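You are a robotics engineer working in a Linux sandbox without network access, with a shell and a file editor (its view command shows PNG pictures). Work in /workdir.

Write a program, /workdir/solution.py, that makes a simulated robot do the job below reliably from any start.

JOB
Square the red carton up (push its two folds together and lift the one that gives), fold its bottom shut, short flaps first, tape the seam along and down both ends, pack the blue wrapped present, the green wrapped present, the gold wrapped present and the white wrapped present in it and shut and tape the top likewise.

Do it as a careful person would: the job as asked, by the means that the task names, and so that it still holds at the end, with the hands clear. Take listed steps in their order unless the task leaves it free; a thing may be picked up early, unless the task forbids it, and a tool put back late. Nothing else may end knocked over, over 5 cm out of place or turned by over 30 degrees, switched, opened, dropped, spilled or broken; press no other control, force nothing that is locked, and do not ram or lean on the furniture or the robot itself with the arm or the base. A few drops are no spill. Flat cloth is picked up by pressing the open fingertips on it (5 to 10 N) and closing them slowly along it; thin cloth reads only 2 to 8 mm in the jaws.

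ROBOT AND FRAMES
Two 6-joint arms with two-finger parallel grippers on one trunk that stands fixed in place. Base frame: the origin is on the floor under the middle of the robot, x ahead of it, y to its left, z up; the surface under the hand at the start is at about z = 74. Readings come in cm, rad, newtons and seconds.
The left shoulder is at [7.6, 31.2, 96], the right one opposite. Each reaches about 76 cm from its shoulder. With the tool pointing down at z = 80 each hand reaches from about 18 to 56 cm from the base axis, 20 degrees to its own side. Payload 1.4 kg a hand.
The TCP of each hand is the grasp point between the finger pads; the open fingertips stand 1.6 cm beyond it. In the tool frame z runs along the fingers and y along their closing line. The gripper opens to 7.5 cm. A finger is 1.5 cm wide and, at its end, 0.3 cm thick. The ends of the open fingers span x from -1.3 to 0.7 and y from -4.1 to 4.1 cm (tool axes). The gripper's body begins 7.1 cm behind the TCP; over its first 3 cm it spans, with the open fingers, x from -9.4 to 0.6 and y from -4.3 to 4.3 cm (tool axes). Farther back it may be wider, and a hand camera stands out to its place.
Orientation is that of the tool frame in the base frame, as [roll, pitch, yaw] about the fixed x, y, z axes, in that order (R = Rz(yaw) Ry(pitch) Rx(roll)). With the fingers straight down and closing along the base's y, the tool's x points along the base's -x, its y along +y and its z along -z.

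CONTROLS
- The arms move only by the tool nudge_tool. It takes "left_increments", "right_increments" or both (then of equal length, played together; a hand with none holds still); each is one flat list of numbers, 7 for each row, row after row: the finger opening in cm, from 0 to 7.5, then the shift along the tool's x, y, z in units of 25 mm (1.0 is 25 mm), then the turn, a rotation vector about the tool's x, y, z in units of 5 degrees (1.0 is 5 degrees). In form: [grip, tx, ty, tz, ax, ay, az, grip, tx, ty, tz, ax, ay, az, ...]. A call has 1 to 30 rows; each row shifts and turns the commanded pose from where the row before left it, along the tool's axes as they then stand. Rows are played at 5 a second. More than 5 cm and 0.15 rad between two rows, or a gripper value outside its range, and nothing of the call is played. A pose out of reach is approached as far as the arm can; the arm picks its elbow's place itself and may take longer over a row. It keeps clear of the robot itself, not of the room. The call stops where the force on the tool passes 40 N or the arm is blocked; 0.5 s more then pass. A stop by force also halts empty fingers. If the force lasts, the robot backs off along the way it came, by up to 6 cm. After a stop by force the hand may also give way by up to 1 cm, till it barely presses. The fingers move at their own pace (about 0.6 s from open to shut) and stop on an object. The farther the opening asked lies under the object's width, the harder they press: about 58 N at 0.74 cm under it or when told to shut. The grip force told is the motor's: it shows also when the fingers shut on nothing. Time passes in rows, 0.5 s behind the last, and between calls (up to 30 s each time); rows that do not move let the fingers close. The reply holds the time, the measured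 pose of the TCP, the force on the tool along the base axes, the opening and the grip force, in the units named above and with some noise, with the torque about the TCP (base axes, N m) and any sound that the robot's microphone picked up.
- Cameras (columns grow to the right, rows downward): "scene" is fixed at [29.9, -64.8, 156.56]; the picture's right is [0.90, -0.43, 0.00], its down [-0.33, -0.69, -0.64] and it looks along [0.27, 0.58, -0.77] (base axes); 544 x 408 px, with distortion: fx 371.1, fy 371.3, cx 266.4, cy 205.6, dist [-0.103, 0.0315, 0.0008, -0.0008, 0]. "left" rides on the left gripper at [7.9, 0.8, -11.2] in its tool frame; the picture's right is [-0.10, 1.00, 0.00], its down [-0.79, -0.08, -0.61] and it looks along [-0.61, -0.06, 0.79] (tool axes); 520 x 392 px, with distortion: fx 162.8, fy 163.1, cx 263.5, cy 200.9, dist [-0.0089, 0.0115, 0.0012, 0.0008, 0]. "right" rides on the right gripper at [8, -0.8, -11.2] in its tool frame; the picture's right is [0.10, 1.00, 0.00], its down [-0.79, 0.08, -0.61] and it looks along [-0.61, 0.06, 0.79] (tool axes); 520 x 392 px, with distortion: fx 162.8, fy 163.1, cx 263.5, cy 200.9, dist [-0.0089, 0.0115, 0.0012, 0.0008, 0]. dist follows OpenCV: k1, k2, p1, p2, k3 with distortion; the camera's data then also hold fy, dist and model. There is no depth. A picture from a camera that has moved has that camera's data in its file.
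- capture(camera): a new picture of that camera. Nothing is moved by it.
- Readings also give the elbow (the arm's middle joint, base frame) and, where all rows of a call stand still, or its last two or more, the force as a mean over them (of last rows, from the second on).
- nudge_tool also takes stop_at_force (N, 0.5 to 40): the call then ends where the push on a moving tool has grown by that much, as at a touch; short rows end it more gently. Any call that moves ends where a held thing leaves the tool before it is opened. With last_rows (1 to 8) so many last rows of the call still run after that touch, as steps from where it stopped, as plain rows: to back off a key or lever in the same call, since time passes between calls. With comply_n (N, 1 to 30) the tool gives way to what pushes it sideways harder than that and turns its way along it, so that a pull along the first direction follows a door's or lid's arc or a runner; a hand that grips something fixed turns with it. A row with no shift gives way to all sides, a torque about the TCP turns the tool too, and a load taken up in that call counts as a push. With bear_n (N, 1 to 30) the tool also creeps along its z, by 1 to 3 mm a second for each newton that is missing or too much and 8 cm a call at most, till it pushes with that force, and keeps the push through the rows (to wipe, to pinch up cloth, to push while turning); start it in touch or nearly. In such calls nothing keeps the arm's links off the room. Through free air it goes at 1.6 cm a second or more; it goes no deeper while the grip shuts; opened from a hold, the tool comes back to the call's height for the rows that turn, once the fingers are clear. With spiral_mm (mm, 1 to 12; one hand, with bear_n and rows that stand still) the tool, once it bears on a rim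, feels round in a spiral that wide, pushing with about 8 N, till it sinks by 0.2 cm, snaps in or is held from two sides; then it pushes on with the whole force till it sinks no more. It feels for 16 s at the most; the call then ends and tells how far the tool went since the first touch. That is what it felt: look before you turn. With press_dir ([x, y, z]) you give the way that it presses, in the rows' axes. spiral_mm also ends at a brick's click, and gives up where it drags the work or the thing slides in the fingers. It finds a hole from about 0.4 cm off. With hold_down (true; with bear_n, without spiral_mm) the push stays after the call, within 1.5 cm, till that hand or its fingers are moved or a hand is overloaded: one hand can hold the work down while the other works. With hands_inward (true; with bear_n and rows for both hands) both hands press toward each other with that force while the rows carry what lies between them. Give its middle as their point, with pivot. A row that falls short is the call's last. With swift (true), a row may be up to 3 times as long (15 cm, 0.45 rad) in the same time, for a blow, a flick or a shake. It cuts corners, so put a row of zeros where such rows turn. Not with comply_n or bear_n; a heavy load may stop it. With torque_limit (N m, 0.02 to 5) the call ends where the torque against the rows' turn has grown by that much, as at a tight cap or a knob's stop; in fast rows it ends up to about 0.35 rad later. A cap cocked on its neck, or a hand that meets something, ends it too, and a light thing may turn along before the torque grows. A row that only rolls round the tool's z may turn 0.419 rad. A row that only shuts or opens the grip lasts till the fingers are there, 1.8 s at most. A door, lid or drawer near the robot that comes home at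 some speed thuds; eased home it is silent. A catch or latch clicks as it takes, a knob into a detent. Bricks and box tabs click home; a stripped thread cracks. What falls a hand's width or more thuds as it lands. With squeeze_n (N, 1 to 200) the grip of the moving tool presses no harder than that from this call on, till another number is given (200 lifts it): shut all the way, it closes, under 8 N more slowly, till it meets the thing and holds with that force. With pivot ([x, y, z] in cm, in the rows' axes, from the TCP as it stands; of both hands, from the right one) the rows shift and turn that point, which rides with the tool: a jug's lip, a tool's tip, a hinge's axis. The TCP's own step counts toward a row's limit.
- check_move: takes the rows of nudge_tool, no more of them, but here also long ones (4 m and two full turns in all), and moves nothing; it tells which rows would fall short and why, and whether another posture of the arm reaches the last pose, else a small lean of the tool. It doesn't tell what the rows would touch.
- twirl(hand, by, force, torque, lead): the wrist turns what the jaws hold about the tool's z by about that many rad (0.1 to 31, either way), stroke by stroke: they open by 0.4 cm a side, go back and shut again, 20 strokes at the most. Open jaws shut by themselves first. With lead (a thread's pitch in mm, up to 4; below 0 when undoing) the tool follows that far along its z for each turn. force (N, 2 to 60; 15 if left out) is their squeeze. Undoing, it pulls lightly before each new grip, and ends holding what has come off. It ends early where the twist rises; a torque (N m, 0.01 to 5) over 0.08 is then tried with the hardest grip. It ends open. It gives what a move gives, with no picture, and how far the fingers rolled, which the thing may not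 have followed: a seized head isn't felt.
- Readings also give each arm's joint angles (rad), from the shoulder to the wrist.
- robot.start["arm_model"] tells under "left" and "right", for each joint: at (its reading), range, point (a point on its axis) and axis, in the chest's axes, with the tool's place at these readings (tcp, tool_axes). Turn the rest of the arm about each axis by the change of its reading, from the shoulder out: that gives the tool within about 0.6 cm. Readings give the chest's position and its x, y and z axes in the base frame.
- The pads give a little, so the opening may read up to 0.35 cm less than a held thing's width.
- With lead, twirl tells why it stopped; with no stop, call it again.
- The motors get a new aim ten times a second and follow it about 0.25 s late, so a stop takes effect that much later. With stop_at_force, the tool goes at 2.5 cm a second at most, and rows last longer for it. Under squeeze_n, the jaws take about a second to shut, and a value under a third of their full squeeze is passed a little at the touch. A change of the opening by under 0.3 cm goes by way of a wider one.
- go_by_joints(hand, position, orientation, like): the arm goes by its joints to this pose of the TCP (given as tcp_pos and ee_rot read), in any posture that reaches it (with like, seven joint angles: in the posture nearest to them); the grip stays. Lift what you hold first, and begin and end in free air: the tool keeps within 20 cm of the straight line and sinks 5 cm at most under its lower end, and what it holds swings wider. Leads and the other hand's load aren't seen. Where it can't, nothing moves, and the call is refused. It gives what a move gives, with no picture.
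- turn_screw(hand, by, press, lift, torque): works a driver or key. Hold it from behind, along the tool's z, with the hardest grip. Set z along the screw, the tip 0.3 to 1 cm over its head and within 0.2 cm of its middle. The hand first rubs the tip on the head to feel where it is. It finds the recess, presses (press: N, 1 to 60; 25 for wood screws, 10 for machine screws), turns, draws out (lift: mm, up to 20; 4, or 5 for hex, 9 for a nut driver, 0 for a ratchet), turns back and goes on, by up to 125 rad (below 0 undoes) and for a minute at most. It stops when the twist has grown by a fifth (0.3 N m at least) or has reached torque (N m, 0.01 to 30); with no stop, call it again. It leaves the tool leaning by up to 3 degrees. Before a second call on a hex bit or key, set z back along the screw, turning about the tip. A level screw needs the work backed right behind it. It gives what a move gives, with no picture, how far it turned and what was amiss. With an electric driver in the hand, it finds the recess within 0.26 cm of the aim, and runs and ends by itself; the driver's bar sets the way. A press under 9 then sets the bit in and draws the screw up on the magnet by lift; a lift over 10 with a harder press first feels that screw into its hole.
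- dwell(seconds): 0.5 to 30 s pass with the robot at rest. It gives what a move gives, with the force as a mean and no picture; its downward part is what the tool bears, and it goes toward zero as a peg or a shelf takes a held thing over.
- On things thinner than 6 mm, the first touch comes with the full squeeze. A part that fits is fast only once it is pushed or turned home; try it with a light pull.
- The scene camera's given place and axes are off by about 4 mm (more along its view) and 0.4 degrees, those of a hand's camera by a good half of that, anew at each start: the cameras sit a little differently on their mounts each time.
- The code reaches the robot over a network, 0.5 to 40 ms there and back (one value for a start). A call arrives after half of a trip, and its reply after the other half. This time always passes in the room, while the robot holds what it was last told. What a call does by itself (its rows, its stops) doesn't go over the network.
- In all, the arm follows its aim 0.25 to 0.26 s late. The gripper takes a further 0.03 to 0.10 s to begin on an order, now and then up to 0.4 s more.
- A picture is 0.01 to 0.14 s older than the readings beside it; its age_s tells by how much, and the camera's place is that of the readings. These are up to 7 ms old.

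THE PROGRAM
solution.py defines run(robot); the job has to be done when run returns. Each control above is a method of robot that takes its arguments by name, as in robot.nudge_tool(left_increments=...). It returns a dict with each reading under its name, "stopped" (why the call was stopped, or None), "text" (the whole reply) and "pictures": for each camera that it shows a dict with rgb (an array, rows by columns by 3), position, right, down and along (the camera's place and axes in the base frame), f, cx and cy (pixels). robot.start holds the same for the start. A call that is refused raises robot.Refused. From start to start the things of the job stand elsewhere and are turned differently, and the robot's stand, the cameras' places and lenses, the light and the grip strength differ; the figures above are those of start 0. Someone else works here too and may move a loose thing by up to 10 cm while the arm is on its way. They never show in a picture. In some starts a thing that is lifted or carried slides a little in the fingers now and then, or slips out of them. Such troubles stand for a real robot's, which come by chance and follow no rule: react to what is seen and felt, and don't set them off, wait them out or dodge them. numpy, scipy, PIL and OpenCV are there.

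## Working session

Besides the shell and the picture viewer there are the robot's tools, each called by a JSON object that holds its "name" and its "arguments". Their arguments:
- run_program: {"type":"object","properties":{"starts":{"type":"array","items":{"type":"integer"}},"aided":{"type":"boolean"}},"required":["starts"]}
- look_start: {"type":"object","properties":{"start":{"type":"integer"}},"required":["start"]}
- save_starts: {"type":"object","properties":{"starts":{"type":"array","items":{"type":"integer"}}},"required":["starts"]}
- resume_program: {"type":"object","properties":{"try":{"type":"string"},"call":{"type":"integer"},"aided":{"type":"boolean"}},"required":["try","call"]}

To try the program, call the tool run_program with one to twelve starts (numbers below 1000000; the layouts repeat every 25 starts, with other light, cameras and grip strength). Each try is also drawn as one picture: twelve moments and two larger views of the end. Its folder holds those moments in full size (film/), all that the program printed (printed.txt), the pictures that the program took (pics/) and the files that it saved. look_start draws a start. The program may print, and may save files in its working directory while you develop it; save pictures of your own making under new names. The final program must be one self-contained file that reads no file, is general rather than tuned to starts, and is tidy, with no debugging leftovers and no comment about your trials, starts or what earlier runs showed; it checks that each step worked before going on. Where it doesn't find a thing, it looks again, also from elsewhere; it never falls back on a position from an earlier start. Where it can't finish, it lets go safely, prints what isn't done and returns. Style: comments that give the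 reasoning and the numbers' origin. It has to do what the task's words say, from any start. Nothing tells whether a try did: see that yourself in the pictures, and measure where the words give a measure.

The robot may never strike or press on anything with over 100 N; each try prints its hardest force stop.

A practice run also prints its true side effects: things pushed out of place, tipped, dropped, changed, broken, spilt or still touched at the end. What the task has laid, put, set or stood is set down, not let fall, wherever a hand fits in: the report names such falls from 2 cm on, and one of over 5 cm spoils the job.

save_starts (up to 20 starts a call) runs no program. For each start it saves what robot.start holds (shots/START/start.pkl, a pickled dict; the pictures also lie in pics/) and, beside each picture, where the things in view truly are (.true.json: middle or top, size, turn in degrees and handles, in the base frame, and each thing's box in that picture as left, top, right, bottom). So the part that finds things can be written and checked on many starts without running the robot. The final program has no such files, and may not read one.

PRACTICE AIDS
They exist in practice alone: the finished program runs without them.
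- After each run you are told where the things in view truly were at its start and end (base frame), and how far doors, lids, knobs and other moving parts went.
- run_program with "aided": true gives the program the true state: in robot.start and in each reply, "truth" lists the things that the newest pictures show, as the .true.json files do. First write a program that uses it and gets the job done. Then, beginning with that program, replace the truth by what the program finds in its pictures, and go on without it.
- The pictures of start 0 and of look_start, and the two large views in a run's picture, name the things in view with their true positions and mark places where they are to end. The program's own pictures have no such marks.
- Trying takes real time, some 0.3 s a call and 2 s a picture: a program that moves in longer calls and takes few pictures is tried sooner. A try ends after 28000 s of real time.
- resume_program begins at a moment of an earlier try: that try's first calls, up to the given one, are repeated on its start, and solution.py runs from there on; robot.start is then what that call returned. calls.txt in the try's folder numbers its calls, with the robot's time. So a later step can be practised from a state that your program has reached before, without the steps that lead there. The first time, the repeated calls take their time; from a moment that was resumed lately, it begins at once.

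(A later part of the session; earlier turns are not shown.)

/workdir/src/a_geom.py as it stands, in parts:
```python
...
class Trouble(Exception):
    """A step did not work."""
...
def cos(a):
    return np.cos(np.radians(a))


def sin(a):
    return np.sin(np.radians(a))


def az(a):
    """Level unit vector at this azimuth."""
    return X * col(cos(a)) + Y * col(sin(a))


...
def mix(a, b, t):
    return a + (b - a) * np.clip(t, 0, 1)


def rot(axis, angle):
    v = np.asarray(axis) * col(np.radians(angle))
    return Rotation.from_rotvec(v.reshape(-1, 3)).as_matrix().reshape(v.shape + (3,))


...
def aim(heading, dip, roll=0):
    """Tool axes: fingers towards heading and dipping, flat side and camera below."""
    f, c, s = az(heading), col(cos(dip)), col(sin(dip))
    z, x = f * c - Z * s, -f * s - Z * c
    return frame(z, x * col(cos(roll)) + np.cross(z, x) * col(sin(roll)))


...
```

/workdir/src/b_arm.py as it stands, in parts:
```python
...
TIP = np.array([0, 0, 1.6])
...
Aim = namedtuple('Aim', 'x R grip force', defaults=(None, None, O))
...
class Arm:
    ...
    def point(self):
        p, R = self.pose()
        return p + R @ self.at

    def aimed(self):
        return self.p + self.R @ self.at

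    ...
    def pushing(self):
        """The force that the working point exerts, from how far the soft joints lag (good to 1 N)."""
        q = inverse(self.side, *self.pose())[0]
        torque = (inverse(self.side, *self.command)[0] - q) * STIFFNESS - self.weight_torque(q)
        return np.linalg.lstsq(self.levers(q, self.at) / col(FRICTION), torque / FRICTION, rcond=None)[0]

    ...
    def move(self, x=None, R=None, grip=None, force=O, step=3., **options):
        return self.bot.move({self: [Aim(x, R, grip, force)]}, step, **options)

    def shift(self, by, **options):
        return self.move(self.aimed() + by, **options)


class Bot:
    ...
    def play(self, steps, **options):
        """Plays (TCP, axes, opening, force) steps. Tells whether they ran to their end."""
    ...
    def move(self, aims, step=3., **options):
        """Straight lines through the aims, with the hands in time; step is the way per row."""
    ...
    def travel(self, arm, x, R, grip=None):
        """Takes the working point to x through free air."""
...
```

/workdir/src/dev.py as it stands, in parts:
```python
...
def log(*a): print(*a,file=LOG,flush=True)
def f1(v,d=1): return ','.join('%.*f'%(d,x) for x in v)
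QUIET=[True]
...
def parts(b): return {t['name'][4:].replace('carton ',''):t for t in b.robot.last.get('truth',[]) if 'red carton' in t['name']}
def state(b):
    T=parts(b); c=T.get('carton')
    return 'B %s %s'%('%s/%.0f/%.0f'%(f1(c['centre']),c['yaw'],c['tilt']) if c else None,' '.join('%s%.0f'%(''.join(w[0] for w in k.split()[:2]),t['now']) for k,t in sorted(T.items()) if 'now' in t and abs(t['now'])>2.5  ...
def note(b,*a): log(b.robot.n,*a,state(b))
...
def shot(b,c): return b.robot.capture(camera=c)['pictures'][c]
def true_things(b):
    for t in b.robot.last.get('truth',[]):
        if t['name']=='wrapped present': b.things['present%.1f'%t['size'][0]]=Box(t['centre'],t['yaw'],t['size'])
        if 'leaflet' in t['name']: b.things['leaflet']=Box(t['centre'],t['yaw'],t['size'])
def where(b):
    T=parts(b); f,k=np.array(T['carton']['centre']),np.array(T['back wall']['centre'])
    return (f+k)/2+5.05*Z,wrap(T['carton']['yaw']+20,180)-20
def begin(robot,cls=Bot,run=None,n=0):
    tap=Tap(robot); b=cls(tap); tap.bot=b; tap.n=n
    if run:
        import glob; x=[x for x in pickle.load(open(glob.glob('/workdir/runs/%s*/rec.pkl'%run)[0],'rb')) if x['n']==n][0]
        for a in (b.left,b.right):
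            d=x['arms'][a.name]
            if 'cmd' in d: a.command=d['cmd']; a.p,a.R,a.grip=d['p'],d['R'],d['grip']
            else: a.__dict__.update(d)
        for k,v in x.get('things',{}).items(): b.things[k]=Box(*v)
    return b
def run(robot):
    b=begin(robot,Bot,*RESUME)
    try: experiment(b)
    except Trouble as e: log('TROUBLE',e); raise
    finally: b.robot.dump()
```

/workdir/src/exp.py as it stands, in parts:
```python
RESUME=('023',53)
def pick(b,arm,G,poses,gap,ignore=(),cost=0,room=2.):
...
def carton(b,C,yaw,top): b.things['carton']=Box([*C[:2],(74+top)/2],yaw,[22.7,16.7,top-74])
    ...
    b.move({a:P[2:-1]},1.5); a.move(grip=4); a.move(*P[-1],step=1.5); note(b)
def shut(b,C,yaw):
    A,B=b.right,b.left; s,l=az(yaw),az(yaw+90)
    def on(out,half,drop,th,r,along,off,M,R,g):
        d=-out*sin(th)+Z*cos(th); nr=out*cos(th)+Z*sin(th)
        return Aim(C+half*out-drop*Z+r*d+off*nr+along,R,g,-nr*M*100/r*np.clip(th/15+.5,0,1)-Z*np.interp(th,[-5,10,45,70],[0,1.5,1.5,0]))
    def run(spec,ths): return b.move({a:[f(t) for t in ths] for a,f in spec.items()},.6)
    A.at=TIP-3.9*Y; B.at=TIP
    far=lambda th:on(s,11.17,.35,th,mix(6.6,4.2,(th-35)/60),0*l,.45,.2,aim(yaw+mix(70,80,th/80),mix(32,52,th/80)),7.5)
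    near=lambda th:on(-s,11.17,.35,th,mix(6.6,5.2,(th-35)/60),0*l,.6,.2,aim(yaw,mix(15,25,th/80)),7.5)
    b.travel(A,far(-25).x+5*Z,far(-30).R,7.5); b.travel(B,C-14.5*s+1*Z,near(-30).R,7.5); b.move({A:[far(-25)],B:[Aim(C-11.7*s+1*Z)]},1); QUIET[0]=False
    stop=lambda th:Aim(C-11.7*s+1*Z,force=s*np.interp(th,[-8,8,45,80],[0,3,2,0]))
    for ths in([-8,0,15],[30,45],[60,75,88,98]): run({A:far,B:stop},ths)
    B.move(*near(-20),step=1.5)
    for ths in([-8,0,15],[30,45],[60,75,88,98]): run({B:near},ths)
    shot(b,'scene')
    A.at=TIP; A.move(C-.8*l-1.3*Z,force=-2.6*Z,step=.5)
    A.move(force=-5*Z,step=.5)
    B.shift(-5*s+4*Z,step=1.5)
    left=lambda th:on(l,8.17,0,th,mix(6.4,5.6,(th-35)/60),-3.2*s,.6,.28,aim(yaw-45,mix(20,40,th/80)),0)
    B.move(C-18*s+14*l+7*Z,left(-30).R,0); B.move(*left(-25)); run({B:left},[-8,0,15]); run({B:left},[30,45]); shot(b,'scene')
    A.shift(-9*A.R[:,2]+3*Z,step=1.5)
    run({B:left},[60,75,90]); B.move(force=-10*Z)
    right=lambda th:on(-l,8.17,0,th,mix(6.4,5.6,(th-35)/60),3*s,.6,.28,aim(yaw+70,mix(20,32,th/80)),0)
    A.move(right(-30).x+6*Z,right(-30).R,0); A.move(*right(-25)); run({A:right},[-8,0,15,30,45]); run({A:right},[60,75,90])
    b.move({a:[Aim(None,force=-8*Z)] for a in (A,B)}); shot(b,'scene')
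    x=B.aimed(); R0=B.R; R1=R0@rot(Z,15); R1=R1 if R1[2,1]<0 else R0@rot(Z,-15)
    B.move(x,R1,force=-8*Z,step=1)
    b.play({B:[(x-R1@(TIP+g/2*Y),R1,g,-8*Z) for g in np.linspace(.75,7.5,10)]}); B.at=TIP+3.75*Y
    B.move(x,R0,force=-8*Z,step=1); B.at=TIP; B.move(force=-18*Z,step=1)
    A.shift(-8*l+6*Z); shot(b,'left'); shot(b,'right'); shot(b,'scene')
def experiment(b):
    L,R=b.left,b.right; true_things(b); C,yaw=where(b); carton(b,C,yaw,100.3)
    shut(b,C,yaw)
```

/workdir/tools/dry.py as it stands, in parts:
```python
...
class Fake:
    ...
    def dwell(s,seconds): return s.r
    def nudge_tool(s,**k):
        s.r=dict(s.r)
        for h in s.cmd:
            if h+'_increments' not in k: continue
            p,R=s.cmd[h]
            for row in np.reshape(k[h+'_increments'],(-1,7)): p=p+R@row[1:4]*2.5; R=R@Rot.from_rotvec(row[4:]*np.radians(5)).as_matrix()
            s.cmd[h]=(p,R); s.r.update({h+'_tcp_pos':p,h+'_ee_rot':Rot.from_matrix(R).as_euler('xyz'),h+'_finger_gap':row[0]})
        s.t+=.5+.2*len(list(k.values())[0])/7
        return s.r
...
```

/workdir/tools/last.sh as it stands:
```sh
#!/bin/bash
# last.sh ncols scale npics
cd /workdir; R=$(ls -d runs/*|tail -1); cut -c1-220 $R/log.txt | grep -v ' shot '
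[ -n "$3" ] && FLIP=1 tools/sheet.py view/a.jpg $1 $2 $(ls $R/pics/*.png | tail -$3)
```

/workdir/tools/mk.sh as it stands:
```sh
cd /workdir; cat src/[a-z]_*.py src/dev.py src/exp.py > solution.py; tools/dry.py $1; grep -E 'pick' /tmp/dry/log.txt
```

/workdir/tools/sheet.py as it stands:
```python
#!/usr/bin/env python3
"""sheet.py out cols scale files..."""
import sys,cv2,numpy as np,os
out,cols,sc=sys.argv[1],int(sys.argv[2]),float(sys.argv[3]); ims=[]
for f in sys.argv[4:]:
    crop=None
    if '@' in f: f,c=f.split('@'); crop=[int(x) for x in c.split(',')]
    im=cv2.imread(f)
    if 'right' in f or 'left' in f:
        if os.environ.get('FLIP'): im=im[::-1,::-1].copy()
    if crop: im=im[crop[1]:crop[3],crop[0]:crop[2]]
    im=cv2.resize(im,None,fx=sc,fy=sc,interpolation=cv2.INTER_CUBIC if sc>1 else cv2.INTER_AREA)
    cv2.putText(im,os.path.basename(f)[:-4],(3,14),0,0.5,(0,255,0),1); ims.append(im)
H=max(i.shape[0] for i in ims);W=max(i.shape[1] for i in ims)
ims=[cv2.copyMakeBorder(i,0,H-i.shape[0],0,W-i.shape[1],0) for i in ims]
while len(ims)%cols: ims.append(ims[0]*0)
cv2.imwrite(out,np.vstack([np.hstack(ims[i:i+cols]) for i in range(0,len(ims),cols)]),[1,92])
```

```bash
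cd /workdir; python3 - <<'E'
s=open('src/exp.py').read()
a=s.index("def shut"); z=s.index("    x=B.aimed(); R0")
s=s[:a]+'''class Flap:
    def __init__(s,hinge,out,M): s.hinge,s.out,s.M=hinge,out,M
    def axes(s,th): return Z*cos(th)-s.out*sin(th),s.out*cos(th)+Z*sin(th)
    def at(s,th,r,off=.5): d,n=s.axes(th); return s.hinge+r*d+off*n
    def polar(s,x,off=.5):
        u,h=(s.hinge-x)@s.out,(x-s.hinge)[2]; r=np.hypot(u,h); return np.degrees(np.arctan2(u,h)+off/r),r
def fold(b,arm,flap,ths,r,R,down=1.,others=None):
    th0=flap.polar(arm.point())[0]
    for th in ths:
        for again in range(3):
            aims=[]
            for t in np.linspace(th0,th,3)[1:]:
                d,n=flap.axes(t); aims.append(Aim(flap.at(t,r(t)),R(t),None,(-n*flap.M/r(t)-d*down*cos(min(t,90)))*np.clip(t/15+.3,0,1)))
            b.move({arm:aims,**{a:[f(th)]*2 for a,f in (others or {}).items()}},.6)
            got,rr=flap.polar(arm.point()); M=-arm.pushing()@flap.axes(got)[1]*rr; log('      th %.0f got %.0f r %.1f M %.0f'%(th,got,rr,M))
            if th>=15: flap.M=np.clip(M+(th-got)*.3,15,60)
            th0=th
            if got>th-8: break
        else: raise Trouble('flap')
def shut(b,C,yaw):
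    A,B=b.right,b.left; s,l=az(yaw),az(yaw+90)
    A.at=TIP-3.9*Y; B.at=TIP
    far=Flap(C+11.17*s-.35*Z,s,28); RA=lambda th:aim(yaw+mix(72,80,th/80),mix(32,52,th/80)); RB=lambda th:aim(yaw,mix(15,25,th/80))
    b.travel(A,far.at(-20,6.8)+5*Z,RA(0),7.5); b.travel(B,C-14.5*s+.5*Z,RB(0),7.5); b.move({A:[Aim(far.at(-20,6.8))],B:[Aim(C-11.7*s+.5*Z)]},1); QUIET[0]=False
    stop=lambda th:Aim(C-11.7*s+.5*Z,force=s*np.interp(th,[0,15,45,80],[0,4.5,3.5,0]))
    fold(b,A,far,(0,15,35,55,75,96),lambda t:mix(6.8,4.6,(t-45)/50),RA,0,{B:stop})
    near=Flap(C-11.17*s-.35*Z,-s,26); B.move(near.at(-20,6.8),step=1.5)
    fold(b,B,near,(0,15,35,55,75,98),lambda t:mix(6.8,5.2,(t-45)/50),RB)
    shot(b,'scene')
    A.at=TIP; A.move(C-.8*l-1.3*Z,force=-3.6*Z,step=.5)
    A.move(force=-7*Z,step=.5)
    B.shift(-5*s+4*Z,step=1.5)
    left=Flap(C+8.17*l-3.2*s,l,36); RB=lambda th:aim(yaw-45,mix(20,40,th/80)); r=lambda t:mix(6.8,5.6,(t-45)/45)
    B.move(C-18*s+14*l+7*Z,RB(0),0); B.move(left.at(-20,6.8))
    fold(b,B,left,(0,15,30,45),r,RB,2.5,{A:lambda th:Aim(None,force=-7*Z+l*np.interp(th,[0,15,45],[0,3,2]))}); shot(b,'scene')
    A.shift(-9*A.R[:,2]+3*Z,step=1.5)
    fold(b,B,left,(65,88),r,RB); B.move(force=-12*Z)
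    right=Flap(C-8.17*l+1*s,-l,36); RA=lambda th:aim(yaw+70,mix(20,32,th/80))
    A.move(right.at(-20,6.8)+5*Z,RA(0),0); A.shift(-5*Z)
    fold(b,A,right,(0,15,35,60,88),r,RA,2.5,{B:lambda th:Aim(None,force=-12*Z-l*np.interp(th,[0,15,45,80],[0,3,2,0]))})
    b.move({a:[Aim(None,force=-10*Z)] for a in (A,B)}); shot(b,'scene')
'''+s[z:]
open('src/exp.py','w').write(s)
E
sh tools/mk.sh
```

```text
dry ok sim 66 cpu 1.6
```

{"name": "resume_program", "arguments": {"try": "023_start21", "call": 53, "aided": true}}

```text
start 21: the program ran to its end; ended at 166 s after 49 calls; force stops 0; side effects: none; picture: runs/026_start21/film.png
truly, at the start (base frame, cm): red carton middle [41.6, -10.3, 74.2], turned -83.0 degrees; wrapped present middle [34.5, 11.7, 75.9], turned 43.0 degrees; red carton inside top [37.2, -10.9, 82.3], turned -83.0 degrees; wrapped present middle [40.6, 25.3, 76.0], turned 15.0 degrees; wrapped present middle [54.5, 6.0, 75.7], turned -2.0 degrees; wrapped present middle [54.7, 18.6, 76.0], turned 50.0 degrees; red carton left bottom flap middle [32.5, -8.4, 74.8], turned to 0.0 degrees (shut 90.0, open 0.0); red carton front bottom flap middle [32.5, -11.5, 74.2], turned to 0.0 degrees (shut 90.0, open 0.0); red carton left wall middle [41.2, -7.3, 74.8], turned to 2.0 degrees (shut 90.0, open 0.0); red carton back bottom flap middle [34.5, -27.3, 75.1], turned to 0.0 degrees (shut 90.0, open 0.0); red carton back wall middle [43.6, -26.2, 75.1], turned to 178.0 degrees (shut 90.0, open 0.0); red carton left top flap middle [49.9, -6.3, 74.8], turned to 0.0 degrees (shut 90.0, open 0.0); red carton front top flap middle [50.6, -9.2, 74.2], turned to 0.0 degrees (shut 90.0, open 0.0); red carton back top flap middle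 [52.6, -25.1, 75.1], turned to 0.0 degrees (shut 90.0, open 0.0)
truly, at the end (base frame, cm): red carton middle [42.4, -18.5, 87.1], turned 178.0 degrees; wrapped present middle [40.6, 25.3, 76.0], turned 15.0 degrees; wrapped present middle [55.2, 9.7, 75.7], turned -16.0 degrees; wrapped present middle [54.7, 18.6, 76.0], turned 50.0 degrees; red carton back bottom flap middle [41.5, -34.9, 96.3], turned to -1.0 degrees (shut 90.0, open 0.0); red carton right bottom flap middle [34.5, -26.5, 93.4], turned to 67.6 degrees (shut 90.0, open 0.0); red carton front bottom flap middle [42.4, -18.6, 96.3], turned to 1.2 degrees (shut 90.0, open 0.0); red carton back wall middle [41.5, -34.9, 87.1], turned to 91.2 degrees (shut 90.0, open 0.0); red carton front top flap middle [42.4, -18.5, 78.0], turned to 0.0 degrees (shut 90.0, open 0.0); red carton right wall middle [30.8, -26.3, 87.1], turned to 88.8 degrees (shut 90.0, open 0.0); red carton right top flap middle [30.8, -26.3, 78.4], turned to -0.0 degrees (shut 90.0, open 0.0); red carton back top flap middle [41.5, -34.8, 78.0], turned to 1.5 degrees (shut 90.0, open 0.0); blue tape gun middle [54.7, -54.3, 76.9], turned -2.0 degrees; carton leaflet middle [78.5, -18.0, 87.3], turned -98.0 degrees
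truly, parts that move: red carton left bottom flap turns from 90 (shut) to 0 (open) degrees: 0 at the start, 0 to 101.7 on the way, 57 at the end; red carton front bottom flap turns from 90 (shut) to 0 (open) degrees: 0 at the start, 0 to 6.4 on the way, 1.2 at the end; red carton left wall turns from 90 (shut) to 0 (open) degrees: 2 at the start, 2 to 91.2 on the way, 88.8 at the end; red carton back bottom flap turns from 90 (shut) to 0 (open) degrees: 0 at the start, -1 to 5.4 on the way, -1 at the end; red carton back wall turns from 90 (shut) to 0 (open) degrees: 178 at the start, 88.8 to 178 on the way, 91.2 at the end; red carton left top flap turns from 90 (shut) to 0 (open) degrees: 0 at the start, 0 to 1.2 on the way, 1.2 at the end; red carton front top flap turns from 90 (shut) to 0 (open) degrees: 0 at the start, -1.9 to 1.4 on the way, 0 at the end; red carton back top flap turns from 90 (shut) to 0 (open) degrees: 0 at the start, -0.2 to 4.5 on the way, 1.5 at the end
```

```bash
cd /workdir; tools/last.sh 3 1 6
```

```text
57 l 32.5,-15.1,92.7 e -0.1,0.2,0.0 F 1,-0,-0 g7.5 | r 55.5,-19.1,98.1 e -0.2,0.3,-0.5 F -2,-1,1 g7.5 B 45.9,-9.4,87.1/169/90 lb4 lw84
      th 0 got 2 r 6.3 M 10
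58 l 32.8,-15.1,92.7 e 0.1,0.2,0.0 F 4,-1,0 g7.5 | r 53.5,-18.8,97.8 e -0.5,0.2,-0.7 F -4,-1,-0 g7.5 B 44.8,-9.2,87.2/169/90 lb16 lw90
      th 15 got 21 r 6.3 M 23
59 l 32.7,-15.1,92.7 e 0.1,0.1,0.0 F 4,-1,0 g7.5 | r 52.7,-19.1,97.5 e 0.9,-0.4,-0.2 F -5,-0,-0 g7.5 B 44.8,-9.4,87.2/168/90 lb21 lw91
      th 35 got 28 r 6.2 M 28
60 l 32.6,-15.2,92.7 e -0.0,0.0,0.0 F 3,-1,-0 g7.5 | r 50.7,-18.6,95.9 e 0.3,-0.2,0.0 F -3,1,-4 g7.5 B 44.7,-9.4,87.1/168/90 lb45 lw91 rb3
      th 55 got 53 r 6.1 M 29
61 l 32.5,-15.3,92.7 e -0.1,0.0,0.0 F 2,-1,0 g7.5 | r 49.6,-18.4,92.9 e -0.5,-0.1,-0.8 F -2,-0,-4 g7.5 B 44.6,-9.4,87.1/169/90 lb79 lw91
      th 75 got 84 r 5.8 M 21
62 l 32.5,-15.3,92.7 e -0.2,-0.0,0.1 F 1,-1,0 g7.5 | r 49.7,-18.5,91.4 e -0.9,-0.0,-0.4 F 2,0,-4 g7.4 B 44.7,-9.5,87.2/169/90 lb97 lw90
      th 96 got 99 r 5.5 M 26
63 l 30.3,-15.0,97.5 e -0.1,-0.1,-0.5 F -0,0,1 g7.5 B 44.7,-9.6,87.2/170/90 lb97 lw90
64 l 32.7,-14.9,98.5 e 0.0,0.4,-0.1 F 1,-1,-0 g7.5 B 44.6,-9.6,87.2/170/90 lb97 lw90
      th 0 got -1 r 6.7 M 10
65 l 34.6,-15.4,98.4 e 0.1,0.2,-0.1 F 3,-0,-2 g7.5 B 45.5,-9.8,87.1/171/90 lb94 lw89 rb9
      th 15 got 16 r 6.7 M 20
66 l 36.1,-16.2,98.0 e -0.5,-0.2,0.3 F 4,-1,-4 g7.5 B 46.3,-10.2,87.1/172/90 lb92 lw88 rb15
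      th 35 got 30 r 6.9 M 35
67 l 38.2,-16.5,96.5 e 0.0,-0.3,0.6 F 3,-0,-5 g7.5 B 46.3,-10.2,87.1/172/90 lb92 lw88 rb41
      th 55 got 51 r 6.9 M 43
68 l 38.6,-16.7,95.2 e -0.0,-0.4,1.4 F 3,-1,-10 g7.5 B 46.3,-10.2,87.1/172/90 lb92 lw88 rb54
      th 75 got 63 r 6.5 M 67
69 l 38.6,-15.7,91.5 e -0.0,0.7,-2.3 F -1,1,-6 g7.5 B 46.3,-10.2,87.1/172/90 lb92 lw88 rb105
      th 75 got 99 r 5.4 M 33
70 l 38.4,-16.2,91.4 e 0.1,0.0,-0.2 F -1,0,-4 g7.5 B 46.3,-10.2,87.1/172/90 lb92 lw88 rb105
      th 98 got 100 r 5.3 M 21
72 r 44.6,-18.1,90.4 e 0.6,0.0,-0.5 F -2,-1,-0 g7.5 B 46.2,-10.2,87.1/172/90 lb102 lw88 rb105
73 r 43.3,-18.4,89.6 e -0.8,-0.3,-1.3 F -1,-1,-3 g7.4 B 46.0,-10.3,87.1/172/90 lb81 lw88 rb112
74 l 33.4,-15.5,94.9 e -0.0,-0.1,-0.7 F -1,0,1 g7.5 B 45.0,-10.0,87.1/172/90 lb79 lw90 rb114
75 l 29.0,-0.7,99.5 e 0.1,-0.3,0.3 F -1,2,1 g0.0 B 45.0,-10.0,87.1/172/90 lb79 lw90 rb114
76 l 43.1,-5.8,98.4 e 0.1,0.2,0.0 F 1,-0,-1 g0.0 B 45.0,-10.0,87.1/172/90 lb79 lw90 rb114
77 l 41.9,-8.5,98.5 e -0.6,-0.3,-0.5 F 0,-0,-0 g0.0 | r 42.6,-18.6,89.3 e -1.5,-0.5,-1.6 F 0,-0,-3 g7.4 B 45.0,-10.0,87.1/172/90 lb79 lw90 rb114
      th 0 got 4 r 6.3 M 1
78 l 41.0,-10.1,97.7 e -1.2,-0.2,-1.1 F 1,-4,-3 g0.0 | r 42.7,-18.0,89.4 e -1.4,0.1,-1.4 F 0,1,-2 g7.4 B 45.0,-10.4,87.1/174/90 fb6 lb77 lw89 rb113
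      th 15 got 22 r 5.8 M 27
79 l 41.0,-10.1,94.5 e -0.9,1.6,-3.8 F -1,-2,0 g0.0 | r 42.6,-18.0,89.4 e -1.4,0.1,-1.4 F 0,1,-2 g7.4 B 44.9,-10.8,87.1/174/90 bb4 bt4 fb5 lb76 lw89 rb113
      th 30 got 44 r 2.8 M 3
80 l 41.6,-10.1,94.0 e -0.1,2.9,-3.3 F 0,-4,-1 g0.0 | r 42.7,-18.0,89.4 e -1.4,0.1,-1.4 F 0,0,-3 g7.4 B 45.0,-10.9,87.1/175/90 bb4 bt4 fb4 lb76 lw88 rb113
      th 45 got 52 r 2.4 M 8
82 r 42.1,-23.2,100.6 e -0.0,0.1,-0.4 F -0,-0,2 g7.5 B 44.0,-12.0,87.1/177/90 lb57 lw88 rb76
83 l 40.8,-13.3,93.3 e -0.8,0.8,-1.9 F 0,-0,-0 g0.0 B 42.7,-14.1,87.1/-177/90 lb57 lw88 rb76
      th 65 got 82 r 5.0 M 2
84 l 40.8,-13.4,91.5 e -0.7,0.9,-1.4 F 1,-1,-2 g0.0 B 42.6,-14.7,87.1/-177/90 lb57 lw88 rb68
      th 88 got 103 r 5.0 M 8
85 l 37.4,-9.0,83.9 e -4.1,5.2,-8.9 F 0,0,-0 g0.0 B 42.4,-15.4,87.1/-176/90 lb57 lw88 rb68
86 r 43.4,-28.3,103.3 e 0.1,0.0,-0.1 F -0,-0,0 g0.0 B 42.4,-15.4,87.1/-176/90 lb57 lw88 rb68
87 r 43.3,-28.1,99.4 e 0.0,0.2,1.0 F 2,1,-2 g0.0 B 42.4,-15.3,87.1/-176/90 lb57 lw88 rb68
88 l 37.3,-9.0,83.9 e -4.2,5.2,-9.0 F 0,0,-0 g0.0 | r 43.5,-25.6,98.8 e -0.1,0.5,-0.1 F -1,-1,-0 g0.0 B 42.4,-15.2,87.1/-176/90 lb57 lw88 rb68
      th 0 got 4 r 6.7 M -6
89 l 36.6,-10.4,84.2 e -4.9,3.8,-8.7 F -0,-0,0 g0.0 | r 43.0,-23.2,97.7 e -1.0,1.1,-1.2 F -0,-0,0 g0.0 B 42.4,-15.2,87.1/-176/90 lb57 lw88 rb68
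      th 15 got 26 r 6.0 M -2
90 l 36.6,-10.2,83.9 e -4.9,4.1,-8.9 F -0,1,1 g0.0 | r 43.6,-22.1,96.5 e -0.8,-0.0,-1.5 F -0,-1,0 g0.0 B 42.4,-15.2,87.1/-176/90 lb57 lw88 rb68
      th 35 got 43 r 5.5 M -3
91 l 36.8,-9.5,83.7 e -4.7,4.8,-9.2 F -0,1,1 g0.0 | r 44.2,-20.6,94.6 e -0.5,-0.3,-1.2 F -0,-0,-0 g0.0 B 42.4,-15.2,87.1/-176/90 lb57 lw88 rb68
      th 60 got 69 r 5.5 M 1
92 l 37.0,-9.0,83.6 e -4.5,5.3,-9.3 F -0,1,1 g0.0 | r 44.5,-20.5,92.3 e -0.3,-0.5,-0.5 F 1,1,-2 g0.0 B 42.6,-14.1,87.1/-178/90 lb57 lw88 rb68
      th 88 got 94 r 5.0 M 12
93 l 37.4,-9.3,84.2 e -4.0,4.9,-8.7 F -0,0,2 g0.0 | r 44.0,-20.9,91.1 e -0.7,-0.9,-1.8 F 0,2,-6 g0.0 B 42.8,-14.4,87.1/-180/90 bb5 lb57 lw89 rb68
95 l 38.7,-10.5,85.9 e -2.8,3.7,-7.0 F -0,0,1 g0.0 B 42.8,-14.4,87.1/-180/90 bb5 lb57 lw89 rb68
96 l 39.1,-9.3,86.1 e 0.2,7.5,-7.5 F -2,-4,0 g7.4 B 42.5,-15.5,87.1/-179/90 bb5 bt4 fb4 lb57 lw89 rb69
97 l 42.4,-6.1,86.6 e 0.9,8.1,-6.3 F -3,-5,-0 g7.4 B 42.3,-15.5,87.1/-179/90 bb5 bt4 fb4 lb57 lw89 rb69
98 l 33.2,-6.5,80.8 e -5.3,9.9,-12.1 F -1,-1,-2 g7.5 B 42.2,-15.3,87.1/-178/90 bb5 lb57 lw89 rb69
99 r 43.6,-27.7,98.5 e 0.2,0.1,-0.3 F -1,-1,2 g0.0 B 42.4,-18.5,87.1/178/90 lb57 lw89 rb68
```

```bash
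cd /workdir; python3 - <<'E'
s=open('src/exp.py').read()
s=s.replace("RESUME=('023',53)","RESUME=('026',70)")
s=s[:s.index("def experiment")]+'''def experiment(b):
    B,A=b.left,b.right; true_things(b); C,yaw=where(b); carton(b,C,yaw,100.3); s,l=az(yaw),az(yaw+90)
    A.at=TIP; A.shift(-6*A.R[:,2]+10*Z); B.shift(-5*s+6*Z); b.travel(B,np.array([36,12,102.]),aim(-45,30)); note(b)
    for sg,name in((-1,'right bottom flap'),(1,'left bottom flap')):
        x=C+sg*(11.17-4.3)*s; R=aim(yaw,57); b.things.pop('carton',0)
        if sg<0: b.travel(A,x+9*Z,aim(yaw,35),1.5)
        else: A.move(x+6*Z,aim(yaw,45))
        A.move(x+4*Z,aim(yaw,47)); d=2.5
        for goal,hold in((120,0),(130,0),(130,5),(130,25))[:4 if sg<0 else 2]+(((145,0),) if sg>0 else ()):
            for k in range(4):
                A.move(x-d*Z,R,force=-5*Z,step=1); now=parts(b)[name]['now']
                if now>goal-1.5: break
                d+=(goal-now)*.12
            if hold: b.robot.dwell(seconds=hold)
            note(b,goal,hold,'d %.1f'%d,f1(A.point()-C),f1(A.pushing())); A.move(x+3*Z,aim(yaw,47),step=1.5); note(b,'  rest')
    b.robot.dwell(seconds=20); note(b)
'''
open('src/exp.py','w').write(s)
E
sh tools/mk.sh
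```

```text
dry ok sim 109 cpu 1.4
```

{"name": "resume_program", "arguments": {"try": "026_start21", "call": 70, "aided": true}}

```text
start 21: the program ran to its end; ended at 237 s after 38 calls; force stops 2, the hardest at 44 N; side effects: gift carton left bottom is still touched; picture: runs/027_start21/film.png
truly, at the start (base frame, cm): red carton middle [41.6, -10.3, 74.2], turned -83.0 degrees; wrapped present middle [34.5, 11.7, 75.9], turned 43.0 degrees; red carton inside top [37.2, -10.9, 82.3], turned -83.0 degrees; wrapped present middle [40.6, 25.3, 76.0], turned 15.0 degrees; wrapped present middle [54.5, 6.0, 75.7], turned -2.0 degrees; wrapped present middle [54.7, 18.6, 76.0], turned 50.0 degrees; red carton left bottom flap middle [32.5, -8.4, 74.8], turned to 0.0 degrees (shut 90.0, open 0.0); red carton front bottom flap middle [32.5, -11.5, 74.2], turned to 0.0 degrees (shut 90.0, open 0.0); red carton left wall middle [41.2, -7.3, 74.8], turned to 2.0 degrees (shut 90.0, open 0.0); red carton back bottom flap middle [34.5, -27.3, 75.1], turned to 0.0 degrees (shut 90.0, open 0.0); red carton back wall middle [43.6, -26.2, 75.1], turned to 178.0 degrees (shut 90.0, open 0.0); red carton left top flap middle [49.9, -6.3, 74.8], turned to 0.0 degrees (shut 90.0, open 0.0); red carton front top flap middle [50.6, -9.2, 74.2], turned to 0.0 degrees (shut 90.0, open 0.0); red carton back top flap middle [52.6, -25.1, 75.1], turned to 0.0 degrees (shut 90.0, open 0.0)
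truly, at the end (base frame, cm): red carton middle [49.8, -11.3, 87.1], turned 171.0 degrees; wrapped present middle [34.8, 13.7, 75.9], turned 39.0 degrees; red carton inside top [48.6, -19.4, 91.6], turned 171.0 degrees; wrapped present middle [55.2, 9.7, 75.7], turned -16.0 degrees; red carton left bottom flap middle [55.7, -20.3, 93.5], turned to 65.2 degrees (shut 90.0, open 0.0); red carton front bottom flap middle [49.8, -11.3, 96.3], turned to 0.4 degrees (shut 90.0, open 0.0); red carton back bottom flap middle [46.7, -27.4, 96.3], turned to -0.1 degrees (shut 90.0, open 0.0); red carton right bottom flap middle [41.1, -18.4, 92.7], turned to 78.1 degrees (shut 90.0, open 0.0); red carton left wall middle [59.3, -21.0, 87.1], turned to 87.6 degrees (shut 90.0, open 0.0); red carton back wall middle [46.7, -27.4, 87.1], turned to 92.4 degrees (shut 90.0, open 0.0); red carton right wall middle [37.2, -17.7, 87.1], turned to 87.6 degrees (shut 90.0, open 0.0); red carton front top flap middle [49.8, -11.4, 78.0], turned to 1.0 degrees (shut 90.0, open 0.0); red carton back top flap middle [46.7, -27.4, 78.0], turned to -0.5 degrees (shut 90.0, open 0.0); red carton right top flap middle [37.2, -17.7, 78.4], turned to -0.0 degrees (shut 90.0, open 0.0); carton leaflet middle [78.5, -18.0, 87.3], turned -98.0 degrees; blue tape gun middle [54.7, -54.3, 76.9], turned -2.0 degrees
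truly, parts that move: red carton left bottom flap turns from 90 (shut) to 0 (open) degrees: 0 at the start, 0 to 131.2 on the way, 65.2 at the end; red carton front bottom flap turns from 90 (shut) to 0 (open) degrees: 0 at the start, 0 to 1.4 on the way, 0.4 at the end; red carton left wall turns from 90 (shut) to 0 (open) degrees: 2 at the start, 2 to 91.2 on the way, 87.6 at the end; red carton back bottom flap turns from 90 (shut) to 0 (open) degrees: 0 at the start, -0.1 to 0 on the way, -0.1 at the end; red carton back wall turns from 90 (shut) to 0 (open) degrees: 178 at the start, 88.8 to 178 on the way, 92.4 at the end; red carton left top flap turns from 90 (shut) to 0 (open) degrees: 0 at the start, 0 to 1.2 on the way, 1.1 at the end; red carton front top flap turns from 90 (shut) to 0 (open) degrees: 0 at the start, 0 to 1.5 on the way, 1 at the end; red carton back top flap turns from 90 (shut) to 0 (open) degrees: 0 at the start, -1.2 to 0.6 on the way, -0.5 at the end
```

```bash
cd /workdir; tools/last.sh
```

```text
73 B 46.3,-10.3,87.1/171/90 lb54 lw88 rb59
76 120 0 d 2.5 -6.6,1.0,-2.6 -1.6,0.3,-3.3 B 44.9,-10.0,88.2/171/90 lb54 lw88 rb120
77   rest B 44.9,-10.1,87.1/171/90 lb54 lw88 rb64
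81 130 0 d 5.8 -7.7,0.5,-6.3 -0.4,0.3,-2.6 B 41.9,-9.5,87.1/171/90 lb54 lw88 rb128
82   rest B 40.4,-9.1,87.1/171/90 lb54 lw88 rb71
87 130 5 d 8.9 -7.7,0.9,-9.4 -0.6,-0.1,-2.0 B 39.9,-9.0,87.1/172/90 lb54 lw88 rb128
88   rest B 37.7,-8.8,87.1/172/90 lb54 lw88 rb76
92 130 25 d 9.8 -7.6,0.8,-10.1 1.3,0.2,-6.0 B 39.5,-9.1,87.1/173/90 lb54 lw88 rb129
93   rest B 37.6,-9.0,87.1/172/90 lb54 lw88 rb78
97 120 0 d 2.7 6.3,-0.8,-3.0 -0.2,0.1,-4.6 B 46.0,-10.3,87.1/172/90 lb120 lw88 rb78
98   rest B 46.7,-10.6,87.1/172/90 lb65 lw88 rb78
101 130 0 d 4.2 5.6,-0.9,-5.3 0.1,0.1,-3.0 B 46.6,-10.6,87.1/172/90 lb131 lw88 rb78
102   rest B 48.8,-11.0,87.1/172/90 lb72 lw88 rb78
   !! 105 ['stopped in row 5 (right hand): the force on the tool passed its limit at 40 N (the readings are from after the stop); the commande']
   !! 106 ['stopped in row 8 (right hand): the force on the tool passed its limit at 44 N (the readings are from after the stop); the commande']
106 145 0 d 24.6 4.0,1.2,-9.6 0.0,0.0,0.0 B 49.2,-10.7,87.1/172/90 lb106 lw88 rb109
107   rest B 49.8,-11.3,87.1/171/90 lb66 lw88 rb78
108 B 49.8,-11.3,87.1/171/90 lb65 lw88 rb78
```

```bash
cd /workdir; python3 - <<'E'
s=open('src/exp.py').read()
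s=s.replace("RESUME=('026',70)","RESUME=('027',102)")
a=s.index("def shut"); z=s.index("    left=Flap(")
s=s[:a]+'''def shut(b,C,yaw):
    A,B=b.right,b.left; s,l=az(yaw),az(yaw+90); A.at=B.at=TIP
    A.shift(9*Z); A.move(C-.8*l+5*Z+.1*s,aim(yaw+82,54),7.5); QUIET[0]=False
    x=C-.8*l+.1*s; A.move(x+3*Z); x=x-(A.point()-x)@s*s; A.move(x-.8*Z,force=-3*Z,step=.7)
'''+s[z:]
s=s.replace("B.move(C-18*s+14*l+7*Z,RB(0),0); B.move(left.at(-20,6.8))","b.travel(B,left.at(-20,6.8),RB(0),0)").replace("force=-7*Z+l*","force=-3*Z+l*")
s=s.replace("            if got>th-8: break","            if rr<r(th)-2.5: raise Trouble('slid')\n            if got>th-8: break")
s=s[:s.index("def experiment")]+'''def experiment(b):
    true_things(b); C,yaw=where(b); carton(b,C,yaw,100.3); shut(b,C,yaw)
'''
open('src/exp.py','w').write(s)
E
sed -i "s/    except Trouble as e: log('TROUBLE',e); raise/    except Trouble as e:\n        log('TROUBLE',e); shot(b,'scene')\n        if os.getcwd()=='\/tmp\/dry': raise/" src/dev.py; sh tools/mk.sh
```

```text
  line 469 true_things(b); C,yaw=where(b); carton(b,C,yaw,100.3); shut(b,C,yaw)
  line 456 fold(b,B,left,(0,15,30,45),r,RB,2.5,{A:lambda th:Aim(None,force=-3*Z+l*np.interp(th,[0,15,45],[0,3,2]))}); shot(b,'scene')
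  line 447 if rr<r(th)-2.5: raise Trouble('slid')
 Trouble('slid')
```

```bash
cd /workdir; python3 - <<'E'
s=open('tools/dry.py').read()
s=s.replace("s.cmd[h]=(p,R); s.r.update","s.cmd[h]=(p,R); p,R=getattr(s.bot,h).p,getattr(s.bot,h).R; s.r.update")
open('tools/dry.py','w').write(s)
s=open('src/dev.py').read()
s=s.replace("tap.bot=b; tap.n=n","tap.bot=b; tap.n=n\n    if os.getcwd()=='/tmp/dry': robot.bot=b")
open('src/dev.py','w').write(s)
E
sh tools/mk.sh
```

```text
dry ok sim 38 cpu 0.2
```

{"name": "resume_program", "arguments": {"try": "027_start21", "call": 102, "aided": true}}

```text
start 21: the program ran to its end; ended at 219 s after 9 calls; force stops 0; side effects: gift carton left bottom is still touched; gift carton right bottom is still touched; gift carton front bottom is still touched; picture: runs/028_start21/film.png
truly, at the start (base frame, cm): red carton middle [41.6, -10.3, 74.2], turned -83.0 degrees; wrapped present middle [34.5, 11.7, 75.9], turned 43.0 degrees; red carton inside top [37.2, -10.9, 82.3], turned -83.0 degrees; wrapped present middle [40.6, 25.3, 76.0], turned 15.0 degrees; wrapped present middle [54.5, 6.0, 75.7], turned -2.0 degrees; wrapped present middle [54.7, 18.6, 76.0], turned 50.0 degrees; red carton left bottom flap middle [32.5, -8.4, 74.8], turned to 0.0 degrees (shut 90.0, open 0.0); red carton front bottom flap middle [32.5, -11.5, 74.2], turned to 0.0 degrees (shut 90.0, open 0.0); red carton left wall middle [41.2, -7.3, 74.8], turned to 2.0 degrees (shut 90.0, open 0.0); red carton back bottom flap middle [34.5, -27.3, 75.1], turned to 0.0 degrees (shut 90.0, open 0.0); red carton back wall middle [43.6, -26.2, 75.1], turned to 178.0 degrees (shut 90.0, open 0.0); red carton left top flap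 middle [49.9, -6.3, 74.8], turned to 0.0 degrees (shut 90.0, open 0.0); red carton front top flap middle [50.6, -9.2, 74.2], turned to 0.0 degrees (shut 90.0, open 0.0); red carton back top flap middle [52.6, -25.1, 75.1], turned to 0.0 degrees (shut 90.0, open 0.0)
truly, at the end (base frame, cm): red carton middle [47.7, -12.6, 87.1], turned 178.0 degrees; wrapped present middle [55.2, 9.7, 75.7], turned -16.0 degrees; wrapped present middle [54.7, 18.6, 76.0], turned 50.0 degrees; red carton front bottom flap middle [47.7, -12.9, 96.3], turned to 3.2 degrees (shut 90.0, open 0.0); red carton right bottom flap middle [39.9, -20.7, 91.3], turned to 96.9 degrees (shut 90.0, open 0.0); red carton left bottom flap middle [54.2, -20.9, 91.3], turned to 96.7 degrees (shut 90.0, open 0.0); red carton back bottom flap middle [46.5, -29.0, 96.3], turned to -0.1 degrees (shut 90.0, open 0.0); red carton back wall middle [46.5, -29.0, 87.1], turned to 92.4 degrees (shut 90.0, open 0.0); red carton right wall middle [35.9, -20.4, 87.1], turned to 87.6 degrees (shut 90.0, open 0.0); red carton front top flap middle [47.7, -12.6, 78.0], turned to -0.1 degrees (shut 90.0, open 0.0); red carton back top flap middle [46.5, -28.8, 78.0], turned to 2.6 degrees (shut 90.0, open 0.0); red carton right top flap middle [35.9, -20.4, 78.4], turned to -0.0 degrees (shut 90.0, open 0.0); carton leaflet middle [78.5, -18.0, 87.3], turned -98.0 degrees; blue tape gun middle [54.7, -54.3, 76.9], turned -2.0 degrees
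truly, parts that move: red carton left bottom flap turns from 90 (shut) to 0 (open) degrees: 0 at the start, 0 to 131.2 on the way, 96.7 at the end; red carton front bottom flap turns from 90 (shut) to 0 (open) degrees: 0 at the start, 0 to 5.8 on the way, 3.2 at the end; red carton left wall turns from 90 (shut) to 0 (open) degrees: 2 at the start, 2 to 2 on the way, 2 at the end; red carton back bottom flap turns from 90 (shut) to 0 (open) degrees: 0 at the start, -0.1 to 0 on the way, -0.1 at the end; red carton back wall turns from 90 (shut) to 0 (open) degrees: 178 at the start, 91.8 to 178 on the way, 92.4 at the end; red carton left top flap turns from 90 (shut) to 0 (open) degrees: 0 at the start, 0 to 0 on the way, 0 at the end; red carton front top flap turns from 90 (shut) to 0 (open) degrees: 0 at the start, -0.1 to 1 on the way, -0.1 at the end; red carton back top flap turns from 90 (shut) to 0 (open) degrees: 0 at the start, 0 to 2.6 on the way, 2.6 at the end
```

```bash
cd /workdir; tools/last.sh 3 1 3
```

```text
105 r 47.3,-19.7,95.3 e 0.0,0.1,0.2 F 0,0,-0 g7.5 B 48.8,-11.0,87.1/172/90 lb71 rb78
106 r 46.9,-19.7,91.2 e -0.3,0.2,-0.2 F -0,-0,-2 g7.5 B 48.8,-11.0,87.1/172/90 lb97 rb97
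107 l 45.6,-7.6,98.3 e -0.0,0.1,-0.1 F 1,-1,-0 g0.0 B 48.8,-11.0,87.1/172/90 lb97 rb97
108 l 44.9,-10.1,98.4 e -0.4,-0.1,-0.6 F 0,-1,-0 g0.0 | r 47.0,-19.8,91.2 e -0.3,0.1,-0.2 F -0,-0,-2 g7.5 B 48.8,-11.0,87.1/172/90 lb97 rb97
      th 0 got 1 r 6.2 M 5
109 l 43.5,-12.1,96.8 e -1.6,-0.3,-2.0 F -0,-2,-2 g0.0 | r 46.9,-19.3,91.2 e -0.3,0.6,-0.2 F -0,2,-2 g7.5 B 47.7,-12.3,87.1/178/90 fb6 lb97 rb97
      th 15 got 27 r 5.0 M 14
110 l 44.1,-12.0,95.1 e -0.7,1.4,-3.2 F -0,-1,-0 g0.0 | r 47.0,-19.3,91.2 e -0.3,0.6,-0.2 F 0,1,-2 g7.5 B 47.7,-12.6,87.1/178/90 bt3 fb3 lb97 rb97
      th 30 got 38 r 3.4 M 2
TROUBLE slid
```

```bash
cd /workdir; python3 - <<'E'
s=open('src/exp.py').read()
s=s.replace("RESUME=('027',102)","RESUME=('027',73)")
s=s[:s.index("def experiment")]+'''def experiment(b):
    true_things(b); C,yaw=where(b); carton(b,C,yaw,100.3)
    A,B=b.right,b.left; s,l=az(yaw),az(yaw+90); A.at=B.at=TIP; x=C-1*l+1.2*s; R=aim(yaw+84,57)
    A.move(x+10*Z,R,2); A.move(x+1.2*Z,step=1.5); QUIET[0]=False
    def g(): log('    gf',b.state['right_gripper_force'],b.state['right_finger_gap'])
    b.play({A:[(A.p,A.R,w,O) for w in np.linspace(2,7.5,8)]},squeeze_n=12); g()
    for h in (.2,-.8,-1.8,-2.8,-3.6):
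        A.move(x+h*Z,force=-6*Z,step=.4,squeeze_n=12); g()
    shot(b,'scene'); shot(b,'right')
'''
open('src/exp.py','w').write(s)
E
sh tools/mk.sh
```

```text
dry ok sim 11 cpu 0.1
```

{"name": "resume_program", "arguments": {"try": "027_start21", "call": 73, "aided": true}}

```text
start 21: the program ran to its end; ended at 146 s after 10 calls; force stops 0; side effects: gift carton left bottom is still touched; gift carton right bottom is still touched; picture: runs/029_start21/film.png
truly, at the start (base frame, cm): red carton middle [41.6, -10.3, 74.2], turned -83.0 degrees; wrapped present middle [34.5, 11.7, 75.9], turned 43.0 degrees; red carton inside top [37.2, -10.9, 82.3], turned -83.0 degrees; wrapped present middle [40.6, 25.3, 76.0], turned 15.0 degrees; wrapped present middle [54.5, 6.0, 75.7], turned -2.0 degrees; wrapped present middle [54.7, 18.6, 76.0], turned 50.0 degrees; red carton left bottom flap middle [32.5, -8.4, 74.8], turned to 0.0 degrees (shut 90.0, open 0.0); red carton front bottom flap middle [32.5, -11.5, 74.2], turned to 0.0 degrees (shut 90.0, open 0.0); red carton left wall middle [41.2, -7.3, 74.8], turned to 2.0 degrees (shut 90.0, open 0.0); red carton back bottom flap middle [34.5, -27.3, 75.1], turned to 0.0 degrees (shut 90.0, open 0.0); red carton back wall middle [43.6, -26.2, 75.1], turned to 178.0 degrees (shut 90.0, open 0.0); red carton left top flap middle [49.9, -6.3, 74.8], turned to 0.0 degrees (shut 90.0, open 0.0); red carton front top flap middle [50.6, -9.2, 74.2], turned to 0.0 degrees (shut 90.0, open 0.0); red carton back top flap middle [52.6, -25.1, 75.1], turned to 0.0 degrees (shut 90.0, open 0.0)
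truly, at the end (base frame, cm): red carton middle [46.9, -9.8, 87.1], turned 176.0 degrees; wrapped present middle [34.8, 13.7, 75.9], turned 39.0 degrees; red carton inside top [46.4, -17.9, 91.6], turned 176.0 degrees; wrapped present middle [55.2, 9.7, 75.7], turned -16.0 degrees; wrapped present middle [54.7, 18.6, 76.0], turned 50.0 degrees; red carton back bottom flap middle [45.9, -26.1, 96.3], turned to -0.1 degrees (shut 90.0, open 0.0); red carton left bottom flap middle [54.7, -18.5, 94.6], turned to 45.3 degrees (shut 90.0, open 0.0); red carton right bottom flap middle [38.9, -17.4, 93.6], turned to 63.2 degrees (shut 90.0, open 0.0); red carton front bottom flap middle [46.9, -9.8, 96.2], turned to 1.3 degrees (shut 90.0, open 0.0); red carton back wall middle [45.9, -26.1, 87.1], turned to 89.6 degrees (shut 90.0, open 0.0); red carton left wall middle [57.6, -18.8, 87.1], turned to 90.4 degrees (shut 90.0, open 0.0); red carton right wall middle [35.2, -17.2, 87.1], turned to 90.4 degrees (shut 90.0, open 0.0); red carton back top flap middle [45.9, -26.4, 78.0], turned to -4.1 degrees (shut 90.0, open 0.0); red carton front top flap middle [46.9, -10.4, 78.0], turned to 8.5 degrees (shut 90.0, open 0.0); red carton right top flap middle [35.2, -17.2, 78.4], turned to 0.0 degrees (shut 90.0, open 0.0); carton leaflet middle [78.5, -18.0, 87.3], turned -98.0 degrees
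truly, parts that move: red carton left bottom flap turns from 90 (shut) to 0 (open) degrees: 0 at the start, 0 to 92.2 on the way, 45.3 at the end; red carton front bottom flap turns from 90 (shut) to 0 (open) degrees: 0 at the start, 0 to 1.4 on the way, 1.3 at the end; red carton left wall turns from 90 (shut) to 0 (open) degrees: 2 at the start, 2 to 90.4 on the way, 90.4 at the end; red carton back bottom flap turns from 90 (shut) to 0 (open) degrees: 0 at the start, -0.1 to 0 on the way, -0.1 at the end; red carton back wall turns from 90 (shut) to 0 (open) degrees: 178 at the start, 89.6 to 178 on the way, 89.6 at the end; red carton left top flap turns from 90 (shut) to 0 (open) degrees: 0 at the start, 0 to 0 on the way, 0 at the end; red carton front top flap turns from 90 (shut) to 0 (open) degrees: 0 at the start, 0 to 8.5 on the way, 8.5 at the end; red carton back top flap turns from 90 (shut) to 0 (open) degrees: 0 at the start, -4.1 to 0.3 on the way, -4.1 at the end
```

```bash
cd /workdir; tools/last.sh 2 1.3 2
```

```text
76 r 46.3,-19.2,94.0 e 0.5,0.3,0.7 F -0,0,-2 g7.5 B 46.8,-10.5,87.1/173/90 lb48 rb54
    gf 0.1 7.48
77 r 46.3,-19.5,93.6 e 0.5,0.0,1.2 F 1,1,-10 g7.3 B 46.7,-10.5,87.1/173/90 lb48 rb56
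    gf 0.0 7.35
78 r 46.4,-19.4,93.5 e 0.6,0.1,2.1 F 2,3,-13 g7.3 B 46.8,-10.5,87.1/173/90 lb48 rb57
    gf 0.1 7.32
79 r 46.6,-19.4,93.4 e 0.7,0.2,3.1 F 3,4,-17 g7.3 B 46.8,-10.4,87.1/173/90 lb48 rb58
    gf 0.0 7.28
80 r 47.4,-19.1,93.3 e 1.6,0.4,3.9 F 3,4,-18 g7.3 B 46.8,-10.1,87.1/174/90 ft5 lb46 rb61
    gf 0.0 7.29
81 r 48.1,-18.7,93.1 e 2.2,0.8,4.6 F 3,4,-19 g7.3 B 46.9,-9.8,87.1/176/90 bt-4 ft8 lb45 rb63
    gf 0.1 7.29
```

```bash
cd /workdir; python3 - <<'E'
s=open('src/exp.py').read()
s=s.replace("RESUME=('027',73)","RESUME=('028',106)")
s=s[:s.index("def experiment")]+'''def experiment(b):
    true_things(b); C,yaw=where(b); carton(b,C,yaw,100.3)
    A,B=b.right,b.left; s,l=az(yaw),az(yaw+90); A.at=B.at=TIP
    def pinch(ph,out=0): Q=rot(s,ph); return C+8.17*l+Q@(6*Z)-(8.6+out)*s,Q@aim(yaw,12)
    b.travel(B,*pinch(0,5),4); QUIET[0]=False; B.move(*pinch(0),step=1); B.move(grip=0); B.move(force=-4*Z)
    b.move({B:[Aim(*pinch(p),None,-6*Z) for p in (10,20)]},1); b.move({B:[Aim(*pinch(p),None,-6*Z) for p in (30,40)]},1); shot(b,'scene')
    A.shift(-7*A.R[:,2]+5*Z,step=1.5)
    b.move({B:[Aim(*pinch(p),None,-6*Z) for p in (50,60)]},1)
    right=Flap(C-8.17*l+1*s,-l,36); RA=lambda th:aim(yaw+70,mix(20,32,th/80)); r=lambda t:mix(6.8,5.6,(t-45)/45)
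    A.move(right.at(-20,6.8)+5*Z,RA(0),0); A.shift(-5*Z)
    fold(b,A,right,(0,15,35,60,88),r,RA,1,{B:lambda th:Aim(None,force=-6*Z-l*np.interp(th,[0,15,45,80],[0,5,4,0]))})
    A.move(force=-12*Z); shot(b,'scene'); B.move(grip=2); B.move(*pinch(55,5),step=1); shot(b,'scene')
    C,yaw=where(b); s,l=az(yaw),az(yaw+90)
    left=Flap(C+8.17*l-3.2*s,l,36); RB=lambda th:aim(yaw-45,42); B.at=TIP+3.9*Y
    B.shift(9*Z,grip=7.5); B.move(left.at(15,6.4)+3*Z,RB(0)); B.move(left.at(20,6.4))
    fold(b,B,left,(45,65,88),lambda t:mix(6.4,5.4,(t-45)/45),RB,1,{A:lambda th:Aim(None,force=-12*Z+l*np.interp(th,[45,80],[3,0]))})
    B.at=TIP; B.move(force=-18*Z,step=1); A.shift(-8*l+6*Z); shot(b,'left'); shot(b,'right'); shot(b,'scene')
'''
open('src/exp.py','w').write(s)
E
sh tools/mk.sh
```

```text
dry ok sim 40 cpu 1.2
```

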